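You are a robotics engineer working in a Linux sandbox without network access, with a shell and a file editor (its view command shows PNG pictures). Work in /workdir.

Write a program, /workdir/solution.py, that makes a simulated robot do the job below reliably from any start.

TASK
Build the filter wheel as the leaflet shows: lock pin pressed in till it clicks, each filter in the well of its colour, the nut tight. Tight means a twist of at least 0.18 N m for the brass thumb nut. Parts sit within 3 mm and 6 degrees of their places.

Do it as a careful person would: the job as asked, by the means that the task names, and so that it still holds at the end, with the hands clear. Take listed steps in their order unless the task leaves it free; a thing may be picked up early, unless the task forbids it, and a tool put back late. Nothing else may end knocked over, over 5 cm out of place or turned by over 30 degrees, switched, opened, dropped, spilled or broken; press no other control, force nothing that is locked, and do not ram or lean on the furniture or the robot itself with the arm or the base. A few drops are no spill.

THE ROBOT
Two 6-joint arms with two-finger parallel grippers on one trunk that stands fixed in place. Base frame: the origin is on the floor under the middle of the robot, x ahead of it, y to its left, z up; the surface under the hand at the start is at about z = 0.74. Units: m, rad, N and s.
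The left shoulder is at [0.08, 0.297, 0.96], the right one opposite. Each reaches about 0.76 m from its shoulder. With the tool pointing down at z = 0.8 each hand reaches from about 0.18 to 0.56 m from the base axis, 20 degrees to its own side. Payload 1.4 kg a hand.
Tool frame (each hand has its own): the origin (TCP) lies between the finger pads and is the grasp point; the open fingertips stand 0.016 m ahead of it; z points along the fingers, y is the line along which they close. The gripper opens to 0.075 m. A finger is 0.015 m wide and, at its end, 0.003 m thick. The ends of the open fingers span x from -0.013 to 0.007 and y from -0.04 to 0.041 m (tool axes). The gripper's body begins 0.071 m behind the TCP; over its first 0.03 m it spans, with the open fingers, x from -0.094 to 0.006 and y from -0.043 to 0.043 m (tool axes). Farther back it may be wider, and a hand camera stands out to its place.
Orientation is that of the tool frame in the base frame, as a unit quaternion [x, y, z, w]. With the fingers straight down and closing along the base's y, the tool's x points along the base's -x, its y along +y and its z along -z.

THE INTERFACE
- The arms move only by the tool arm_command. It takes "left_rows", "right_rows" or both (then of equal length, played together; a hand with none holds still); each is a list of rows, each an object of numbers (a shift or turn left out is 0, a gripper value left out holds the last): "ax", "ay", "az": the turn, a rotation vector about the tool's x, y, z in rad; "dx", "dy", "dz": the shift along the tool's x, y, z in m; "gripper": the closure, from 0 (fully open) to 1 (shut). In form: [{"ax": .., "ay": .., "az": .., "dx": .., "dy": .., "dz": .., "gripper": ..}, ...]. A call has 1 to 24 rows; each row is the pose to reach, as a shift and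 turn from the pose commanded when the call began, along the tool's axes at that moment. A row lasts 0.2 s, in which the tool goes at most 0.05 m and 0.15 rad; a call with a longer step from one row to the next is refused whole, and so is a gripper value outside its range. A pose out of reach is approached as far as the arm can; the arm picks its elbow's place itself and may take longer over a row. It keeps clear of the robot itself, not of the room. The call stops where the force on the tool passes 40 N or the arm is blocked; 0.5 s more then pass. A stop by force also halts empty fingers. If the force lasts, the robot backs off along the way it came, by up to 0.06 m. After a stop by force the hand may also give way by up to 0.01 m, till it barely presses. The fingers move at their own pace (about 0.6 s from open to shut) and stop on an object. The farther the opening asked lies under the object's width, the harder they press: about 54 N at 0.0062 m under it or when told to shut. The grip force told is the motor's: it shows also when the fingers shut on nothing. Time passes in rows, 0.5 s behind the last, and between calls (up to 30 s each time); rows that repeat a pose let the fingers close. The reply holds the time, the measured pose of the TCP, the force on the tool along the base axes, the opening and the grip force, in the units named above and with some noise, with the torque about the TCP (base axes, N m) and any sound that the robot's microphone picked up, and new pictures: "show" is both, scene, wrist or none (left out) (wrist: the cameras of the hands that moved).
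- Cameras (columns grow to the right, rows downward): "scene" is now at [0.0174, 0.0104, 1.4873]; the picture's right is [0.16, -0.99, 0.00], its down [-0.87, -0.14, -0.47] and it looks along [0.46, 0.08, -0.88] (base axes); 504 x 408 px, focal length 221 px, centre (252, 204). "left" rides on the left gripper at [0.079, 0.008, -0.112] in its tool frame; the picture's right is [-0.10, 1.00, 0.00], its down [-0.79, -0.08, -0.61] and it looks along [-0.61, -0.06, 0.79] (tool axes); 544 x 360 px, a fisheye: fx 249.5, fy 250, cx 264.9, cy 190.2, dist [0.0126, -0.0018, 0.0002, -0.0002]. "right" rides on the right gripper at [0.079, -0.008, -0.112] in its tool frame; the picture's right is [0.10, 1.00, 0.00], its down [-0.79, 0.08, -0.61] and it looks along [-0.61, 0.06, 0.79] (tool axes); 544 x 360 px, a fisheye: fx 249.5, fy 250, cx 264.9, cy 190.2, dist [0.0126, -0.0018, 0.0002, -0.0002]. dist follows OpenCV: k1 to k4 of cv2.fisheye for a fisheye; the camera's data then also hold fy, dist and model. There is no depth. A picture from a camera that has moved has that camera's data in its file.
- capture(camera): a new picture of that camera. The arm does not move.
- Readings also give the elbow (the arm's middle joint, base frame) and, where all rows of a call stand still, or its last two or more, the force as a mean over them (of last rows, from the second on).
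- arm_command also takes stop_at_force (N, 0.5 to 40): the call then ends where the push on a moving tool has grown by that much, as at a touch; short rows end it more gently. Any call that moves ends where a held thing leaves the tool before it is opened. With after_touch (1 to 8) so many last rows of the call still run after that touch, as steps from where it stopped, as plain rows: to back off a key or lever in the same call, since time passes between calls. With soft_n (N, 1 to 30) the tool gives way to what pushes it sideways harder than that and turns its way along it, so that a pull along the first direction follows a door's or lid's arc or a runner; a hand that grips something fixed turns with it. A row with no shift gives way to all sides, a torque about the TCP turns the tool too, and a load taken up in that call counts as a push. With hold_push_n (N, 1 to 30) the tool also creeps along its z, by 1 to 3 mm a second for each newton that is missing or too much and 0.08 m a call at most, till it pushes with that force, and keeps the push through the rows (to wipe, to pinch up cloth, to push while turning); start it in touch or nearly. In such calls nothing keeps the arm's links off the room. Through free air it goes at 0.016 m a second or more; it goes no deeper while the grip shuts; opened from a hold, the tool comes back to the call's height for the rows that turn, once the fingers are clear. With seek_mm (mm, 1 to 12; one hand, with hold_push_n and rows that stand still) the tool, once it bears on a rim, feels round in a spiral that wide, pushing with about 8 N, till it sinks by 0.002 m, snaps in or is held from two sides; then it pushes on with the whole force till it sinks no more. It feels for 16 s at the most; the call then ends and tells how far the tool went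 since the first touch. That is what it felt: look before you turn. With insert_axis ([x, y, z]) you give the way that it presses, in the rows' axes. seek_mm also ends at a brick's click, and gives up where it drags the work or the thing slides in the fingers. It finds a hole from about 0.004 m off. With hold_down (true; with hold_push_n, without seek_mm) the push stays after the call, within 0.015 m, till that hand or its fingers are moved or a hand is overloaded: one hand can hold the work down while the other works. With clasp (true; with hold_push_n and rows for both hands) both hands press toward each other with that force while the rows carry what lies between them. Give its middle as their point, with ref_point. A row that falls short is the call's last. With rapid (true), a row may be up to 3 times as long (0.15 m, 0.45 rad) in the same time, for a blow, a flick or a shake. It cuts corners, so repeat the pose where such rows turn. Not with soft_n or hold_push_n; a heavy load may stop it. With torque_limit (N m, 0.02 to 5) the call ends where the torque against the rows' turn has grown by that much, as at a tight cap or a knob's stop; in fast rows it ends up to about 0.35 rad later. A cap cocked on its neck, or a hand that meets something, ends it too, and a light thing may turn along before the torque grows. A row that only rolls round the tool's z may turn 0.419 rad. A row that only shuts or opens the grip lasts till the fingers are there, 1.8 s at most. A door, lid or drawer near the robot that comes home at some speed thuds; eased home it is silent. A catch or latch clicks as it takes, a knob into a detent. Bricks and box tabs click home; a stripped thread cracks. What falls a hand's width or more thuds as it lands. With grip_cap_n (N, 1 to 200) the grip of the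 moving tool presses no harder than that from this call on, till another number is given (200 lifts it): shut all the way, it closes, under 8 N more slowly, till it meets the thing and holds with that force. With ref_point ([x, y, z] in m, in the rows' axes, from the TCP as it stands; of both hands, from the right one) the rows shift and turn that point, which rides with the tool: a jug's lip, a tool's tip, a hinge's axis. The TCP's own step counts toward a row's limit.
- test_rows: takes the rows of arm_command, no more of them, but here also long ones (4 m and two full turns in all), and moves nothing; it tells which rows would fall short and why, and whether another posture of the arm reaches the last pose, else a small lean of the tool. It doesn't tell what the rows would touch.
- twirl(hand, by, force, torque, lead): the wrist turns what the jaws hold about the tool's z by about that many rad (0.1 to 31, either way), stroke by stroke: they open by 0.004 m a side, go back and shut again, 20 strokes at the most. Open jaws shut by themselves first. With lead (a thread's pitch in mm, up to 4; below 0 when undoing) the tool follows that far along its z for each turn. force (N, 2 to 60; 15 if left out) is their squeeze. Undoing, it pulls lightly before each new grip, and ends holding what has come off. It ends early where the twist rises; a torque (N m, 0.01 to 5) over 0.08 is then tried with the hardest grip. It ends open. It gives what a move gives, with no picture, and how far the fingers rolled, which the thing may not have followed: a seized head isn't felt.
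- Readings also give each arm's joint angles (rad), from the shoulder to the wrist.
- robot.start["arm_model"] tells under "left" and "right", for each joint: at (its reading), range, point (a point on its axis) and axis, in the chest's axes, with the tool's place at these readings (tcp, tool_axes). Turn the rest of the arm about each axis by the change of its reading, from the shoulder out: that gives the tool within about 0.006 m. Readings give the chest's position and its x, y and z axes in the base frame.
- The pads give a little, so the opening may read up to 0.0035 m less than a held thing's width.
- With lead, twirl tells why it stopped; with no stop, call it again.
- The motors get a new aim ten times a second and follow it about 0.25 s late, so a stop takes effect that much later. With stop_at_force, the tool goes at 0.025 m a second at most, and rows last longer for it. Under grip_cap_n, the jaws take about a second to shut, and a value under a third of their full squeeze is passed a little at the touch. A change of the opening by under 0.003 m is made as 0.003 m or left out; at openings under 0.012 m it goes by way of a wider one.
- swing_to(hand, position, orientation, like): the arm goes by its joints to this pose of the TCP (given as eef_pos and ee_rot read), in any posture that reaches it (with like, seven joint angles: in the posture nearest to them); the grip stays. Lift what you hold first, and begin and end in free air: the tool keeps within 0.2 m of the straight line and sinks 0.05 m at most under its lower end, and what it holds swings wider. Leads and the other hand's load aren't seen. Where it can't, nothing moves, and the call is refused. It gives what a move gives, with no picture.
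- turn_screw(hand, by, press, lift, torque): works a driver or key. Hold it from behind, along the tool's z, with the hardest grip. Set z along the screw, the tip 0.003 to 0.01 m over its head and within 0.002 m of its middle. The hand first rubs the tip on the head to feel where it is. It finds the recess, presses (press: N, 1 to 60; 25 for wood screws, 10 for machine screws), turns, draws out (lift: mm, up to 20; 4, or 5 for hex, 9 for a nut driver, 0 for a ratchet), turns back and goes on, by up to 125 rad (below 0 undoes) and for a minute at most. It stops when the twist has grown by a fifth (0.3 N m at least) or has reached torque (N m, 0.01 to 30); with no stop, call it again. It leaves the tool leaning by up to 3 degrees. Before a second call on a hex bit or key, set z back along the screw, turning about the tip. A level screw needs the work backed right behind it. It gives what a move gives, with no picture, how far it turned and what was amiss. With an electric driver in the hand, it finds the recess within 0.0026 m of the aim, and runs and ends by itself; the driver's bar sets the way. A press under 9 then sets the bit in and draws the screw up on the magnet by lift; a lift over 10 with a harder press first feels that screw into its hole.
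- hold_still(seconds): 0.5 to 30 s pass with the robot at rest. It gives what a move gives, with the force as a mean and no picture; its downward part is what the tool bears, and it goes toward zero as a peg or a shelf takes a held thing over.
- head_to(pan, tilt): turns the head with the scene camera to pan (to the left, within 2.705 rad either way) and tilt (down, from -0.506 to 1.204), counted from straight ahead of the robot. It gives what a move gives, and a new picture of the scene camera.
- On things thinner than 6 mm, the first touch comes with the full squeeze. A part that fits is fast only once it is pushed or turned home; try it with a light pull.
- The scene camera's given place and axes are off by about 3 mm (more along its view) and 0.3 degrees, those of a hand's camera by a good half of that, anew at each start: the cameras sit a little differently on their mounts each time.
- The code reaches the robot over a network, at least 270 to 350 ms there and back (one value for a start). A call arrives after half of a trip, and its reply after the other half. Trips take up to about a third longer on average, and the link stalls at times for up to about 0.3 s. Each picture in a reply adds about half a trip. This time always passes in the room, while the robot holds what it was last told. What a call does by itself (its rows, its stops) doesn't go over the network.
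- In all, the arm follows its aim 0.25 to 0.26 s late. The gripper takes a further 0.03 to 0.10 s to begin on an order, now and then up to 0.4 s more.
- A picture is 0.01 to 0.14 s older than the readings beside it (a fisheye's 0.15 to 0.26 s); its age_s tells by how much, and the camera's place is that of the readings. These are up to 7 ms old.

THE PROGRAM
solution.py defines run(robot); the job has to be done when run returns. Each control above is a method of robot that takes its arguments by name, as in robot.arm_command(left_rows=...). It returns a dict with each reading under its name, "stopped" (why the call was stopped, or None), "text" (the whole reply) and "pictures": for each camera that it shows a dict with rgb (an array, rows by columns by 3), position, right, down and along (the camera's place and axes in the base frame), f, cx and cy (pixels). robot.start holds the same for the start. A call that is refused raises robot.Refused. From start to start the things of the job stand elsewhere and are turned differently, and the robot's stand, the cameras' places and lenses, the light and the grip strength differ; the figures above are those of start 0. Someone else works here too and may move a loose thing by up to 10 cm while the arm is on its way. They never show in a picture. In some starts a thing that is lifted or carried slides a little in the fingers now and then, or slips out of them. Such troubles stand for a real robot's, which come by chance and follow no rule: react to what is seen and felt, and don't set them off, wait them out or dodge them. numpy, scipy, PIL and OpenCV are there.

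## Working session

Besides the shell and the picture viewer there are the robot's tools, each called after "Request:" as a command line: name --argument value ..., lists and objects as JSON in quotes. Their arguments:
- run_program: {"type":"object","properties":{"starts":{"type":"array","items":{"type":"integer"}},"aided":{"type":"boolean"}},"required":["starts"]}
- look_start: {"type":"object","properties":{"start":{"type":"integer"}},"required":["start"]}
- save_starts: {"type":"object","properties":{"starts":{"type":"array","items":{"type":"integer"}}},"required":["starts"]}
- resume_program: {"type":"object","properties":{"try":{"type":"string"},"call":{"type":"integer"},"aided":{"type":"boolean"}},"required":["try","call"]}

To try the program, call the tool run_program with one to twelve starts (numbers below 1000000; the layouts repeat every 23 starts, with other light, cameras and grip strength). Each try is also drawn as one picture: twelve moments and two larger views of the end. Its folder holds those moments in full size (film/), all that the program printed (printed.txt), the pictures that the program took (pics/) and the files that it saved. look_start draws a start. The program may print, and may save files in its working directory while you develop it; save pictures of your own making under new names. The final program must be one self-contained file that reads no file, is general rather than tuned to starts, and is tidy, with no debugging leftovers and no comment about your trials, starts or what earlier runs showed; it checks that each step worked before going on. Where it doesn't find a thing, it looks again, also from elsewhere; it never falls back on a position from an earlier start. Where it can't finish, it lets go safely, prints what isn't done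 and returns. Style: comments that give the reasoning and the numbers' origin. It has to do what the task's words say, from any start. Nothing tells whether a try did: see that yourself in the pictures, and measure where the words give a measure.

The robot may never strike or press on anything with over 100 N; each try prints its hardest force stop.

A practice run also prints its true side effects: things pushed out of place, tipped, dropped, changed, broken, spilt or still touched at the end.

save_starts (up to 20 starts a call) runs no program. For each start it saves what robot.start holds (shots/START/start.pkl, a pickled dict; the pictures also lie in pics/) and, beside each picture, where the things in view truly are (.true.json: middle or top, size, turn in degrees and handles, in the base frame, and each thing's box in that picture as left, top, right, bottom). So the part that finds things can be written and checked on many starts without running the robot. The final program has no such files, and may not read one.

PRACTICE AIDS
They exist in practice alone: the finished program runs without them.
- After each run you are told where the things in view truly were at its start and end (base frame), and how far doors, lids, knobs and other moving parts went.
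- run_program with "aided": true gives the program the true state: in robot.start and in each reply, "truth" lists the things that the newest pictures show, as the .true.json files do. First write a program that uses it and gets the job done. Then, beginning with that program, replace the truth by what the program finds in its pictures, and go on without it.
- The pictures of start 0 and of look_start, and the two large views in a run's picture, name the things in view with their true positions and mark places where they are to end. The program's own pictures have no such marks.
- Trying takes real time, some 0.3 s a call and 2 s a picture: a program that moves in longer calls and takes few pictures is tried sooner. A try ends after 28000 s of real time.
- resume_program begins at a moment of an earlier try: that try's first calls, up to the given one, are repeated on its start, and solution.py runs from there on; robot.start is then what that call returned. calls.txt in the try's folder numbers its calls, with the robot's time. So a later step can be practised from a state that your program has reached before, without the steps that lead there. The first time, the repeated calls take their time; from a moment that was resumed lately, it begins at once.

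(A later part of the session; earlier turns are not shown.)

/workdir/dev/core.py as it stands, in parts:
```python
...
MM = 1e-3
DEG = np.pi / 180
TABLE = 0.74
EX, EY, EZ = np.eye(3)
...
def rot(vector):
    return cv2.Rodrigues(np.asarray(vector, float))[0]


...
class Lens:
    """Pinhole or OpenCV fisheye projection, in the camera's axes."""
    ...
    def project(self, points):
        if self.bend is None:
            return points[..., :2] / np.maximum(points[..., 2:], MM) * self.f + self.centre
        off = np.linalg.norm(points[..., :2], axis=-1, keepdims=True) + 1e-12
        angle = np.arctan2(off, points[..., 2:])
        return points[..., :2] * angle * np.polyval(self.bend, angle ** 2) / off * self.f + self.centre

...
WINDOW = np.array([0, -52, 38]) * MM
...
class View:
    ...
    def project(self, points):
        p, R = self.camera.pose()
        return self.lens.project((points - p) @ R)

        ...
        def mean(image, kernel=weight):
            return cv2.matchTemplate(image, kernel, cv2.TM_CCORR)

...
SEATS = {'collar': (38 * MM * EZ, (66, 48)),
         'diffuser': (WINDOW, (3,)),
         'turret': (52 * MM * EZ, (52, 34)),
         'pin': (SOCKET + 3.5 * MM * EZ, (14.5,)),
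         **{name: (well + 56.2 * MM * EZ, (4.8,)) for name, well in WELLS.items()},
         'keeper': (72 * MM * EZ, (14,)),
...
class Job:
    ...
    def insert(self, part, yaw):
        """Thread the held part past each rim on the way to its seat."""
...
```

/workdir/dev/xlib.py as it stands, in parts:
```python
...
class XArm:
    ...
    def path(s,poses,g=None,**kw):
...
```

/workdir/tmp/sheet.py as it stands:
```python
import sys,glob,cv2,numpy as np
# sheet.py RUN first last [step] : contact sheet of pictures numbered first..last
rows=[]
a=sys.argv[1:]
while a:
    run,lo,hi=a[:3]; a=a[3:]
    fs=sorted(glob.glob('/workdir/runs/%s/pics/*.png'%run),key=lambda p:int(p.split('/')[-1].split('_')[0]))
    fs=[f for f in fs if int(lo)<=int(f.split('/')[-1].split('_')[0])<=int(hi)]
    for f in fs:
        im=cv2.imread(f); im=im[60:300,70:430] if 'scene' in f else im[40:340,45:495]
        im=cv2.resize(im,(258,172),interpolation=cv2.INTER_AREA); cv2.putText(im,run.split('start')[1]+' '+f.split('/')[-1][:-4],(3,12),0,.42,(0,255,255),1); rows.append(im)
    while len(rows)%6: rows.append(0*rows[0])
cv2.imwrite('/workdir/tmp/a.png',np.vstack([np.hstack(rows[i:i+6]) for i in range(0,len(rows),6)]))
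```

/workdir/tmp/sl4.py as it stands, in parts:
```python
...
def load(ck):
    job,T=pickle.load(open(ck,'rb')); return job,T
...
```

View /workdir/tmp/a.png

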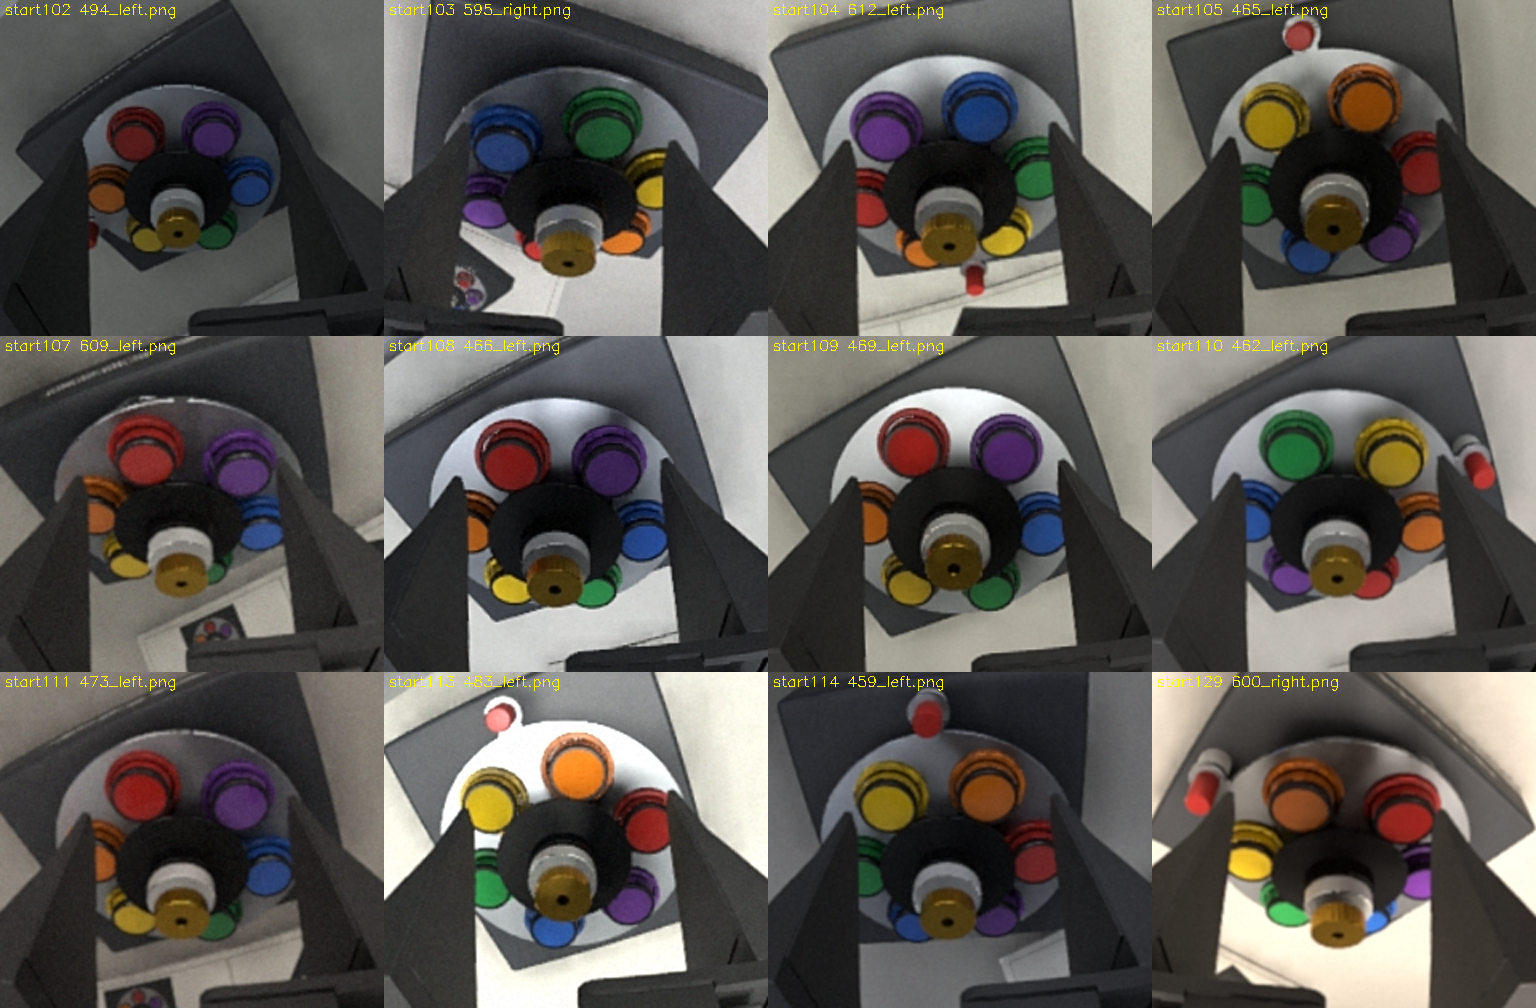

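View /workdir/runs/073_start107/film.png

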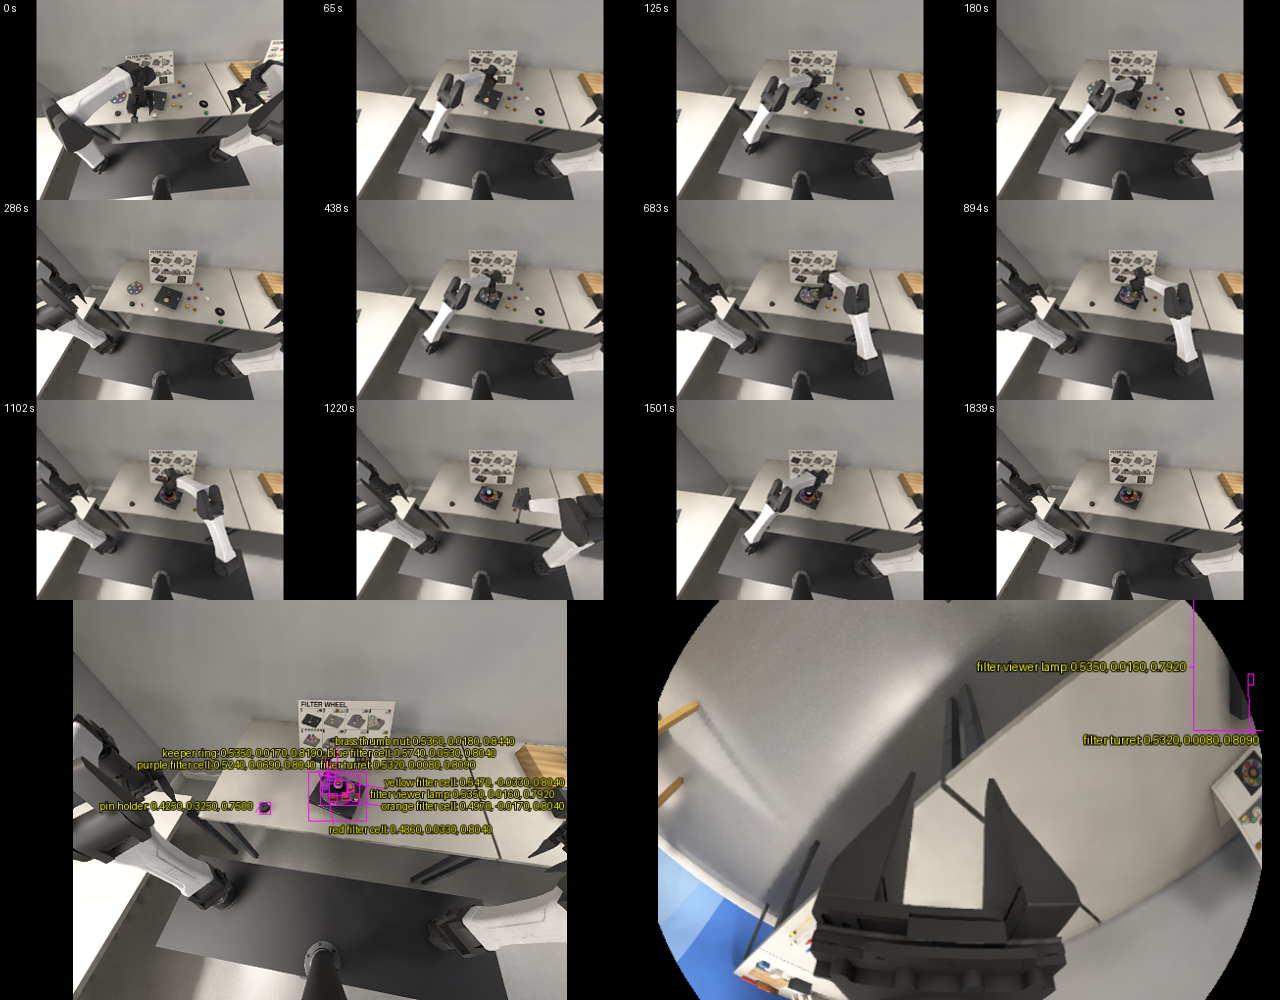

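```bash
cd /workdir; cat > tmp/pinend.py <<'EOF'
import sys,glob,cv2,json,numpy as np
sys.path.insert(0,'/workdir/dev')
from core import Lens,rot,EZ,DEG
# start: lamp x, y, turn (true values from the run's report)
L={107:(.535,.016,-107),108:(.476,.111,-93),109:(.46,.138,-90),111:(.505,.154,-89)}
ims=[]
for s,(x,y,t) in L.items():
    P=np.array([x,y,.805])+rot(t*DEG*EZ)@[.086,0,0]
    fs=sorted([p for p in glob.glob(f'/workdir/runs/073_start{s}/pics/*.png') if 'scene' not in p],key=lambda p:int(p.split('/')[-1].split('_')[0]))
    got=0
    for f in fs[::-1]:
        c=json.load(open(f[:-3]+'json')); c=c.get('camera',c) if isinstance(c.get('camera'),dict) else c
        v=np.array([c['right'],c['down'],c['along']])@(P-c['position']); u=Lens(c).project(v)
        if not(50<u[0]<494 and 50<u[1]<310): continue
        im=cv2.imread(f); a,b=int(u[0]),int(u[1]); crop=im[b-50:b+50,a-50:a+50]
        mid=crop[25:75,25:75].astype(float); 
        if (mid.max(2)<60).mean()>.45: continue
        crop=cv2.resize(crop,None,fx=3.4,fy=3.4,interpolation=cv2.INTER_CUBIC); cv2.putText(crop,f'{s} {f.split("/")[-1]} of {fs[-1].split("/")[-1][:3]}',(4,14),0,.5,(0,255,255),1); ims.append(crop); got+=1
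        if got==3: break
    ims+= [np.zeros((340,340,3),np.uint8)]*(3-got)
cv2.imwrite('/workdir/tmp/b.png',np.hstack([np.vstack(ims[i:i+3]) for i in range(0,12,3)]))
EOF
python tmp/pinend.py; ls runs/073_start103/pics | grep png | head -90 | tr '\n' ' '; echo; ls runs/073_start107/pics | grep png | head -90 | tr '\n' ' '
```

```text
000_left.png 000_right.png 000_scene.png 004_scene.png 008_right.png 009_right.png 011_right.png 014_right.png 015_right.png 018_right.png 019_right.png 021_right.png 023_right.png 024_right.png 026_right.png 030_right.png 034_right.png 036_right.png 037_right.png 042_right.png 043_right.png 047_right.png 049_right.png 050_right.png 052_right.png 053_right.png 055_right.png 056_right.png 058_right.png 059_right.png 061_right.png 062_right.png 064_right.png 065_right.png 067_right.png 068_right.png 070_right.png 071_right.png 072_right.png 074_right.png 075_right.png 076_right.png 078_right.png 079_right.png 080_right.png 082_right.png 084_right.png 088_right.png 089_right.png 093_right.png 094_right.png 099_scene.png 101_left.png 102_left.png 103_left.png 106_left.png 107_left.png 112_left.png 113_left.png 114_left.png 115_left.png 119_left.png 125_right.png 129_left.png 130_left.png 132_left.png 134_left.png 135_left.png 137_left.png 138_left.png 140_left.png 141_left.png 142_left.png 143_left.png 144_left.png 146_left.png 149_left.png 156_right.png 157_right.png 160_right.png 161_right.png 165_right.png 170_left.png 174_left.png 175_left.png 176_left.png 178_left.png 179_left.png 181_left.png 183_left.png 
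000_left.png 000_right.png 000_scene.png 004_scene.png 007_left.png 008_left.png 010_left.png 013_left.png 014_left.png 017_left.png 018_left.png 020_left.png 021_left.png 023_left.png 024_left.png 026_left.png 030_left.png 038_right.png 040_right.png 043_scene.png 047_left.png 048_left.png 049_left.png 052_left.png 053_left.png 057_left.png 059_left.png 060_left.png 062_left.png 063_left.png 065_left.png 066_left.png 068_left.png 069_left.png 070_left.png 072_left.png 073_left.png 074_left.png 076_left.png 077_left.png 078_left.png 080_left.png 081_left.png 082_left.png 084_left.png 085_left.png 087_left.png 091_left.png 092_left.png 096_left.png 097_left.png 101_scene.png 103_left.png 104_left.png 105_left.png 108_left.png 109_left.png 112_left.png 114_left.png 115_left.png 116_left.png 120_left.png 123_left.png 126_left.png 127_left.png 128_left.png 131_left.png 132_left.png 135_left.png 136_left.png 137_left.png 138_left.png 140_left.png 141_left.png 142_left.png 143_left.png 147_left.png 150_left.png 151_left.png 156_left.png 159_left.png 163_left.png 164_left.png 166_left.png 167_left.png 168_left.png 169_left.png 173_left.png 176_left.png 179_left.png 
```

View /workdir/tmp/b.png

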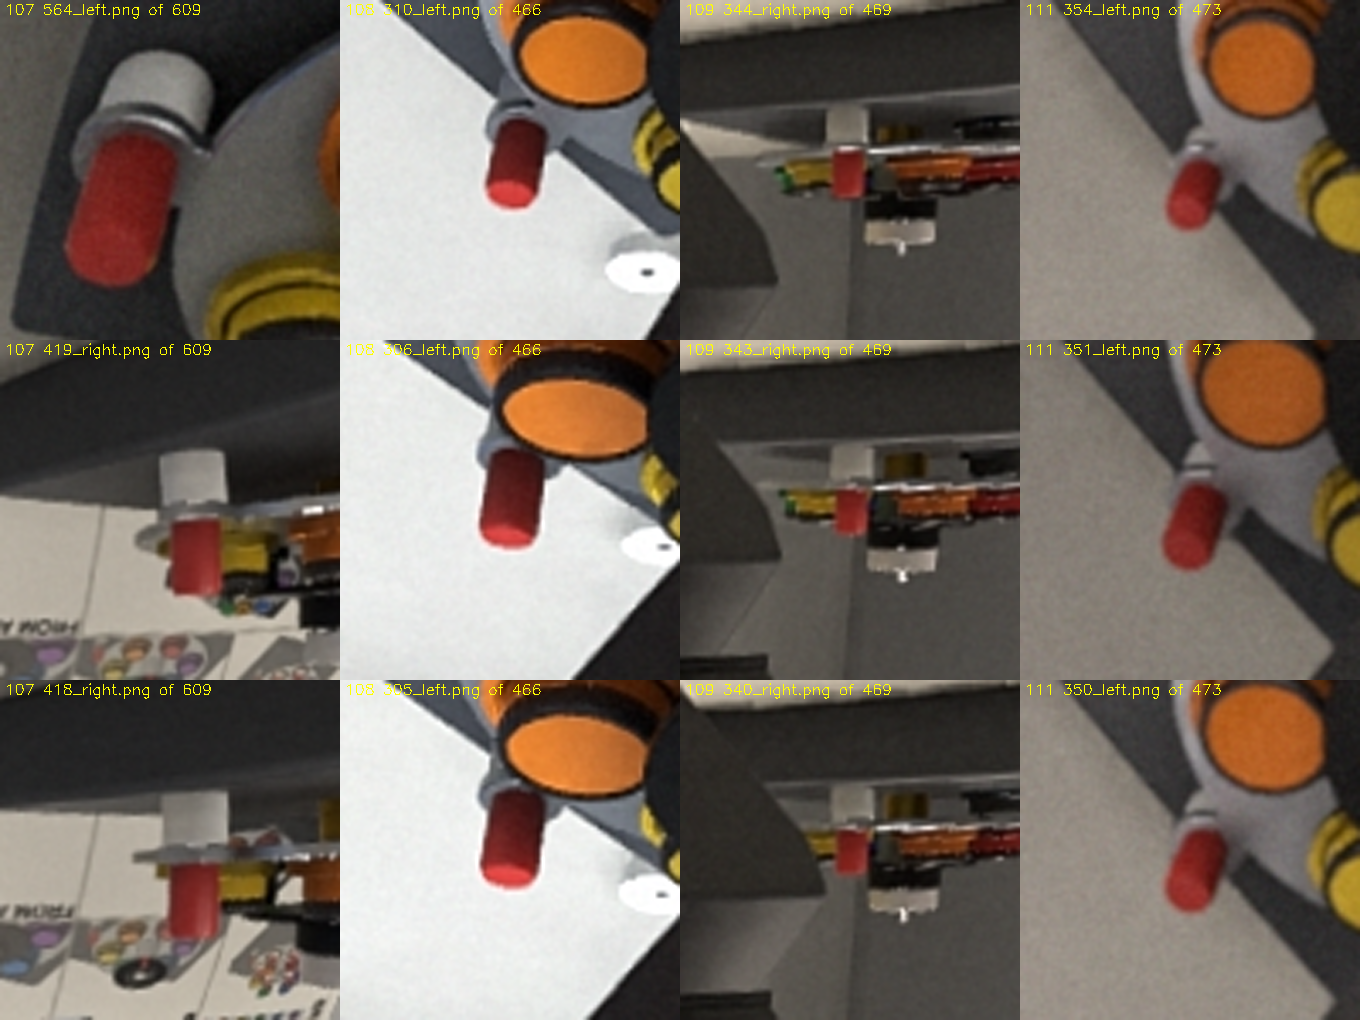

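```bash
cd /workdir; python tmp/sheet.py 073_start103 42 125 073_start107 57 123
```

```text
(no output)
```

View /workdir/tmp/a.png

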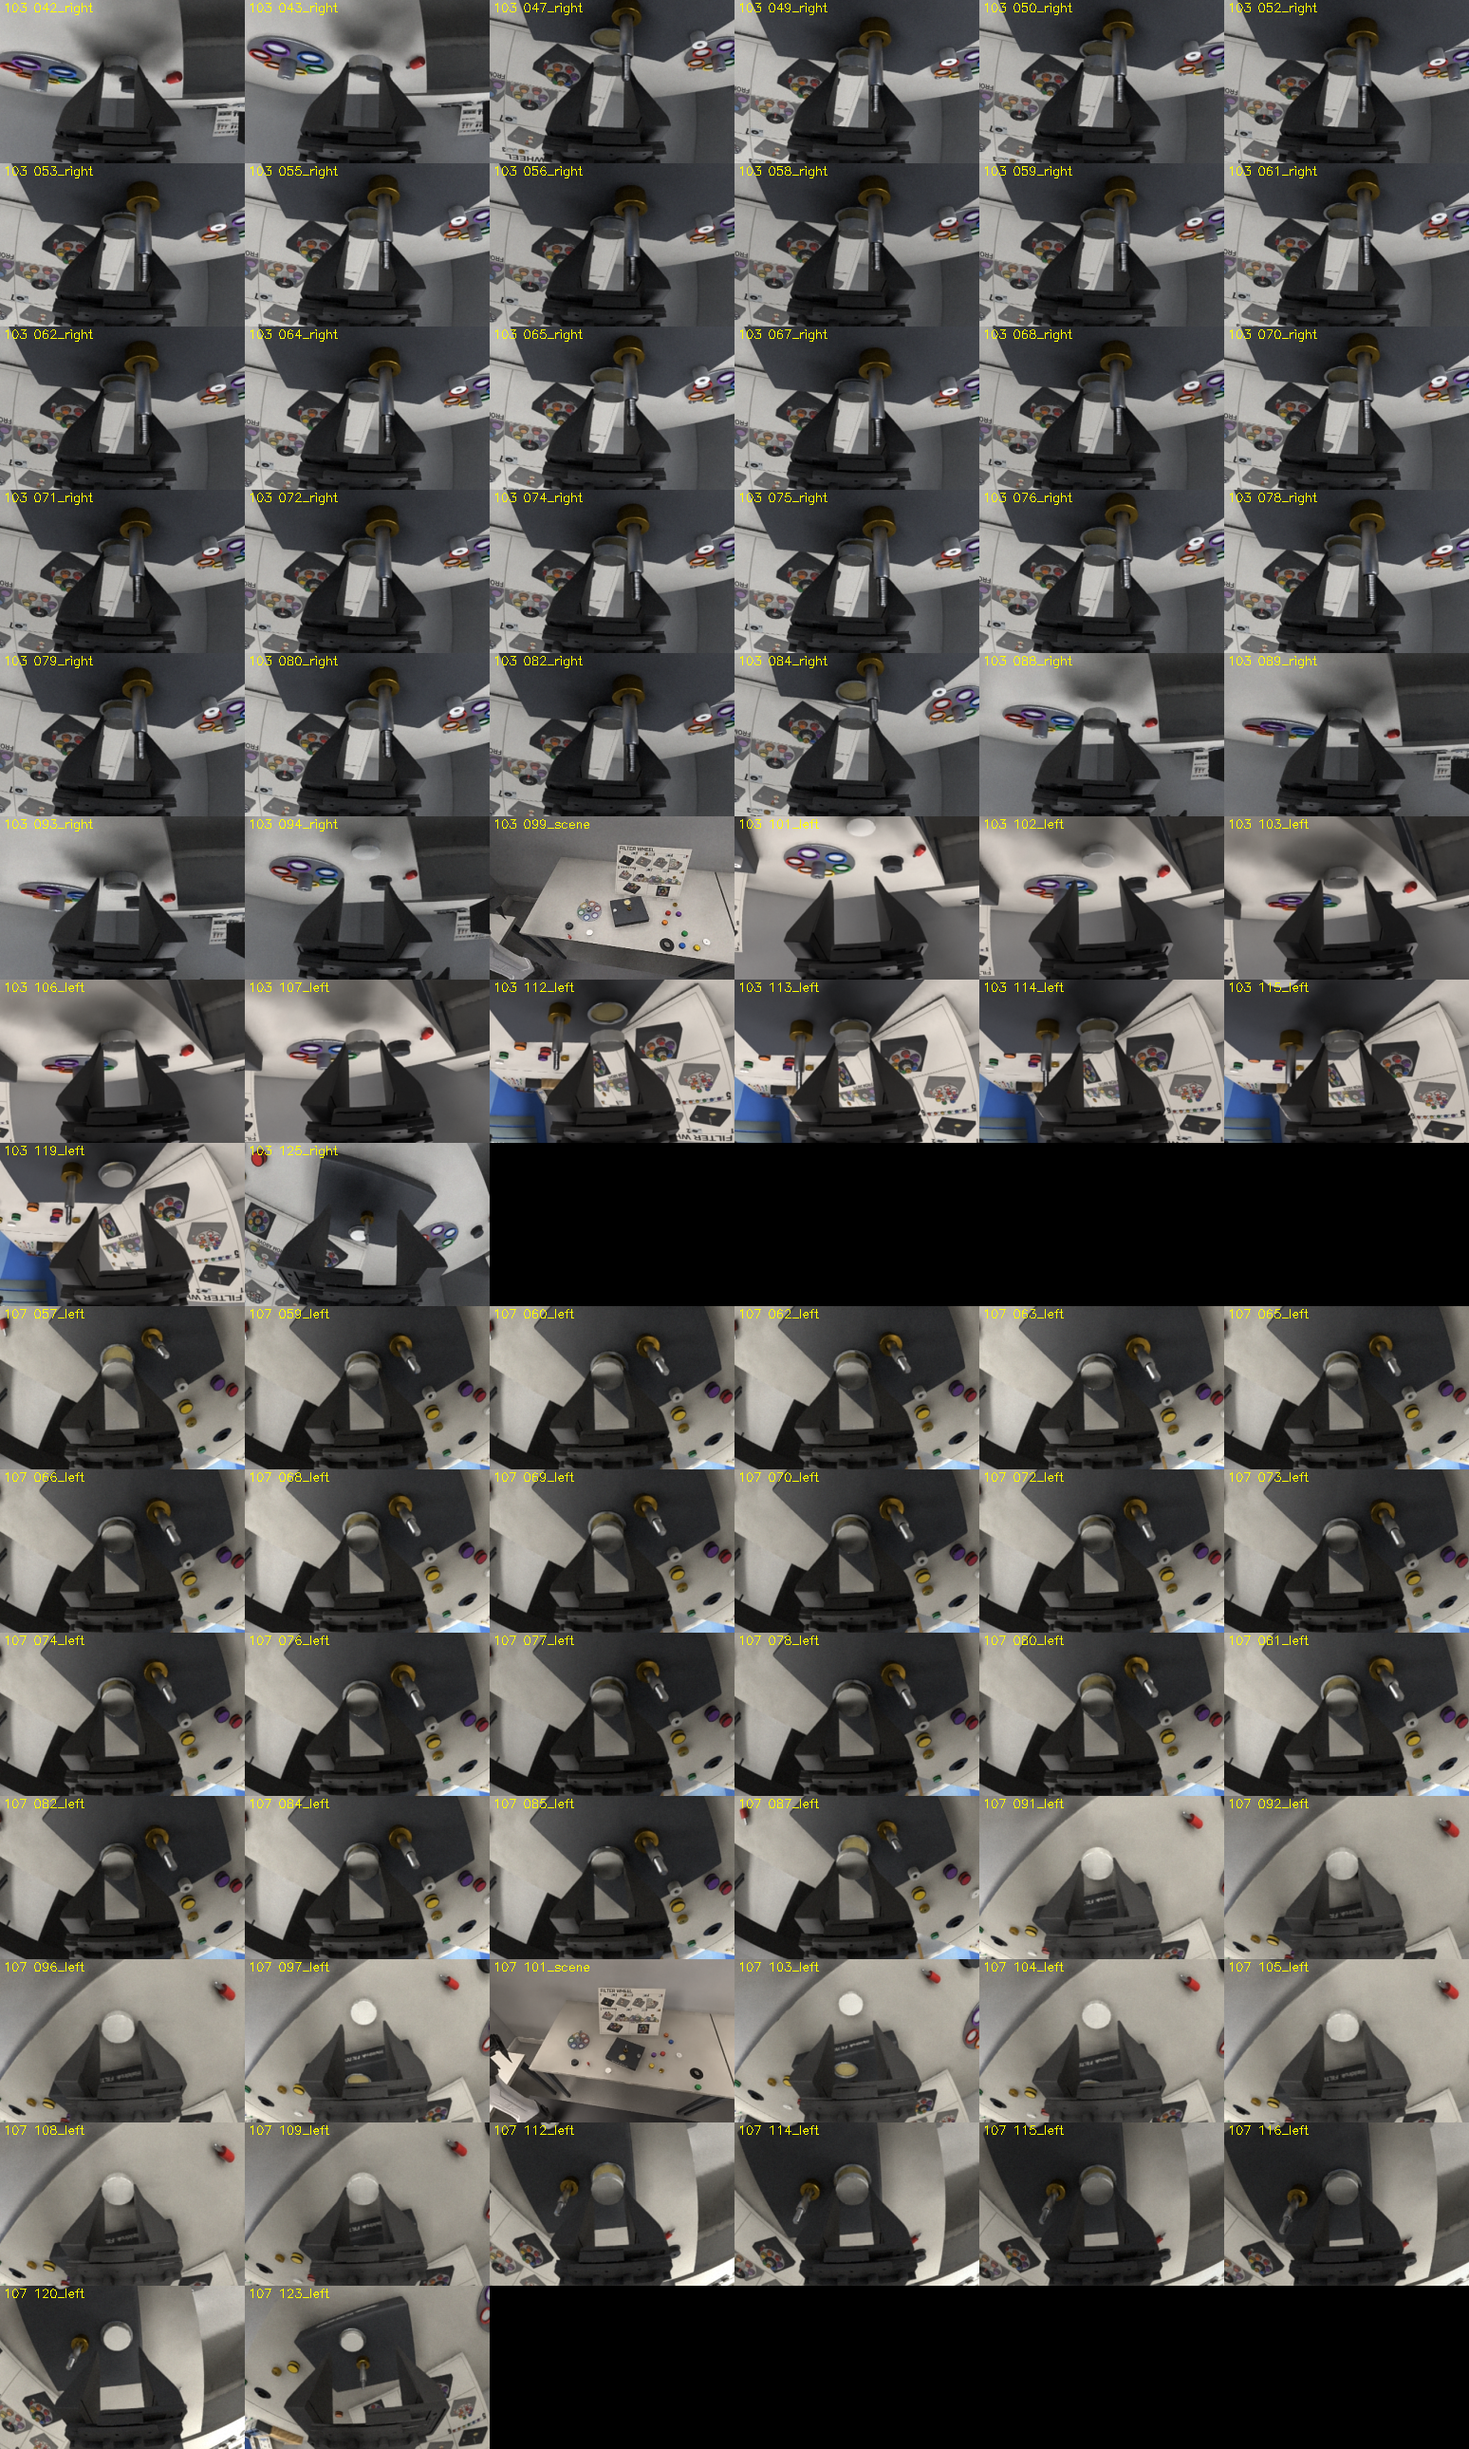

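```bash
cd /workdir; cat > tmp/chk73.py <<'EOF'
import sys,glob,cv2,json,numpy as np
sys.path.insert(0,'/workdir/dev')
from core import *
# true end values from the run's report: lamp x,y,turn; turret turn; red, orange, yellow, green, blue, purple, keeper, washer, nut, pin (x,y in mm)
D={102:((522,41,-91),-91,[(469,44),(495,-2),(547,-3),(574,42),(548,88),(497,88),(521,43),(521,42),(522,43),(520,-45)]),
103:((523,-9,109),109,[(572,7),(534,41),(484,23),(475,-28),(514,-61),(563,-44),(524,-10),(524,-10),(524,-10),(495,73)]),
104:((539,179,-7),-7,[(531,128),(579,148),(585,200),(543,231),(495,211),(489,160),(538,180),(537,179),(537,179),(625,169)]),
105:((433,238,178),178,[(436,289),(391,266),(388,213),(433,186),(478,209),(481,262),(435,238),(435,238),(435,237),(347,241)]),
107:((535,16,-107),-107,[(486,33),(497,-17),(547,-33),(585,3),(574,53),(524,69),(535,17),(536,18),(536,18)]),
108:((476,111,-93),-93,[(425,116),(449,69),(501,67),(529,111),(505,156),(453,159),(476,113),(477,113),(477,113)]),
109:((460,138,-90),-90,[(408,140),(434,95),(486,95),(512,140),(486,185),(433,185),(461,140),(460,140),(460,140)]),
110:((458,172,92),92,[(510,172),(481,216),(430,215),(405,168),(433,124),(486,126),(458,170),(458,170),(458,170),(455,258)]),
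111:((505,154,-89),-89,[(452,156),(479,111),(531,112),(556,157),(530,202),(477,202),(504,157),(505,156),(505,156)]),
113:((480,141,176),177,[(485,193),(438,170),(435,118),(479,89),(525,112),(528,164),(482,141),(482,141),(482,141),(394,147)]),
114:((459,75,152),152,[(486,119),(433,118),(409,72),(436,28),(488,30),(513,76),(461,74),(460,74),(461,74),(383,116)]),
129:((510,-12,-90),-90,[(458,-10),(484,-55),(536,-55),(562,-10),(536,35),(485,35),(510,-10),(510,-10),(510,-10),(510,-98)])}
names='red orange yellow green blue purple keeper washer nut pin'.split(); ims=[]
for s,((x,y,t),tt,ps) in D.items():
    R=rot(t*DEG*EZ); o=np.array([x,y,0])-R@[2,0,0]
    miss=[np.linalg.norm((np.r_[p,0]-o-R@SEATS[n][0]*1e3)[:2]) for n,p in zip(names,ps)]
    print(s,'worst %.1f mm (%s), turret %d deg'%(max(miss),names[int(np.argmax(miss))],tt-t))
    P=o*MM+R@WINDOW+(TABLE+.008)*EZ; best=None
    fs=sorted([p for p in glob.glob(f'/workdir/runs/073_start{s}/pics/*.png') if 'scene' not in p],key=lambda p:int(p.split('/')[-1].split('_')[0]))
    for f in fs[3:]:
        c=json.load(open(f[:-3]+'json')); c=c['camera'] if isinstance(c.get('camera'),dict) else c
        v=np.array([c['right'],c['down'],c['along']])@(o*MM+(TABLE+.06)*EZ-c['position'])
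        if abs(np.linalg.norm(v)-.24)<.03 and v[2]/np.linalg.norm(v)>.985: best=f,c; break
    if best is None: ims.append(np.zeros((360,360,3),np.uint8)); continue
    f,c=best; u=Lens(c).project(np.array([c['right'],c['down'],c['along']])@((P+o*MM+(TABLE+.04)*EZ)/2-c['position'])).astype(int)
    crop=cv2.resize(cv2.imread(f)[u[1]-60:u[1]+60,u[0]-60:u[0]+60],None,fx=3,fy=3,interpolation=cv2.INTER_CUBIC); cv2.putText(crop,f'{s} {f.split("/")[-1]}',(4,14),0,.5,(0,255,255),1); ims.append(crop)
cv2.imwrite('/workdir/tmp/b.png',np.vstack([np.hstack(ims[i:i+4]) for i in range(0,12,4)]))
EOF
python tmp/chk73.py
```

```text
102 worst 1.4 mm (washer), turret 0 deg
103 worst 1.3 mm (red), turret 0 deg
104 worst 1.2 mm (keeper), turret 0 deg
105 worst 1.8 mm (blue), turret 0 deg
107 worst 1.1 mm (keeper), turret 0 deg
108 worst 1.3 mm (yellow), turret 0 deg
109 worst 1.0 mm (purple), turret 0 deg
110 worst 1.5 mm (orange), turret 0 deg
111 worst 1.9 mm (purple), turret 0 deg
113 worst 0.9 mm (orange), turret 1 deg
114 worst 1.3 mm (red), turret 0 deg
129 worst 1.0 mm (purple), turret 0 deg
```

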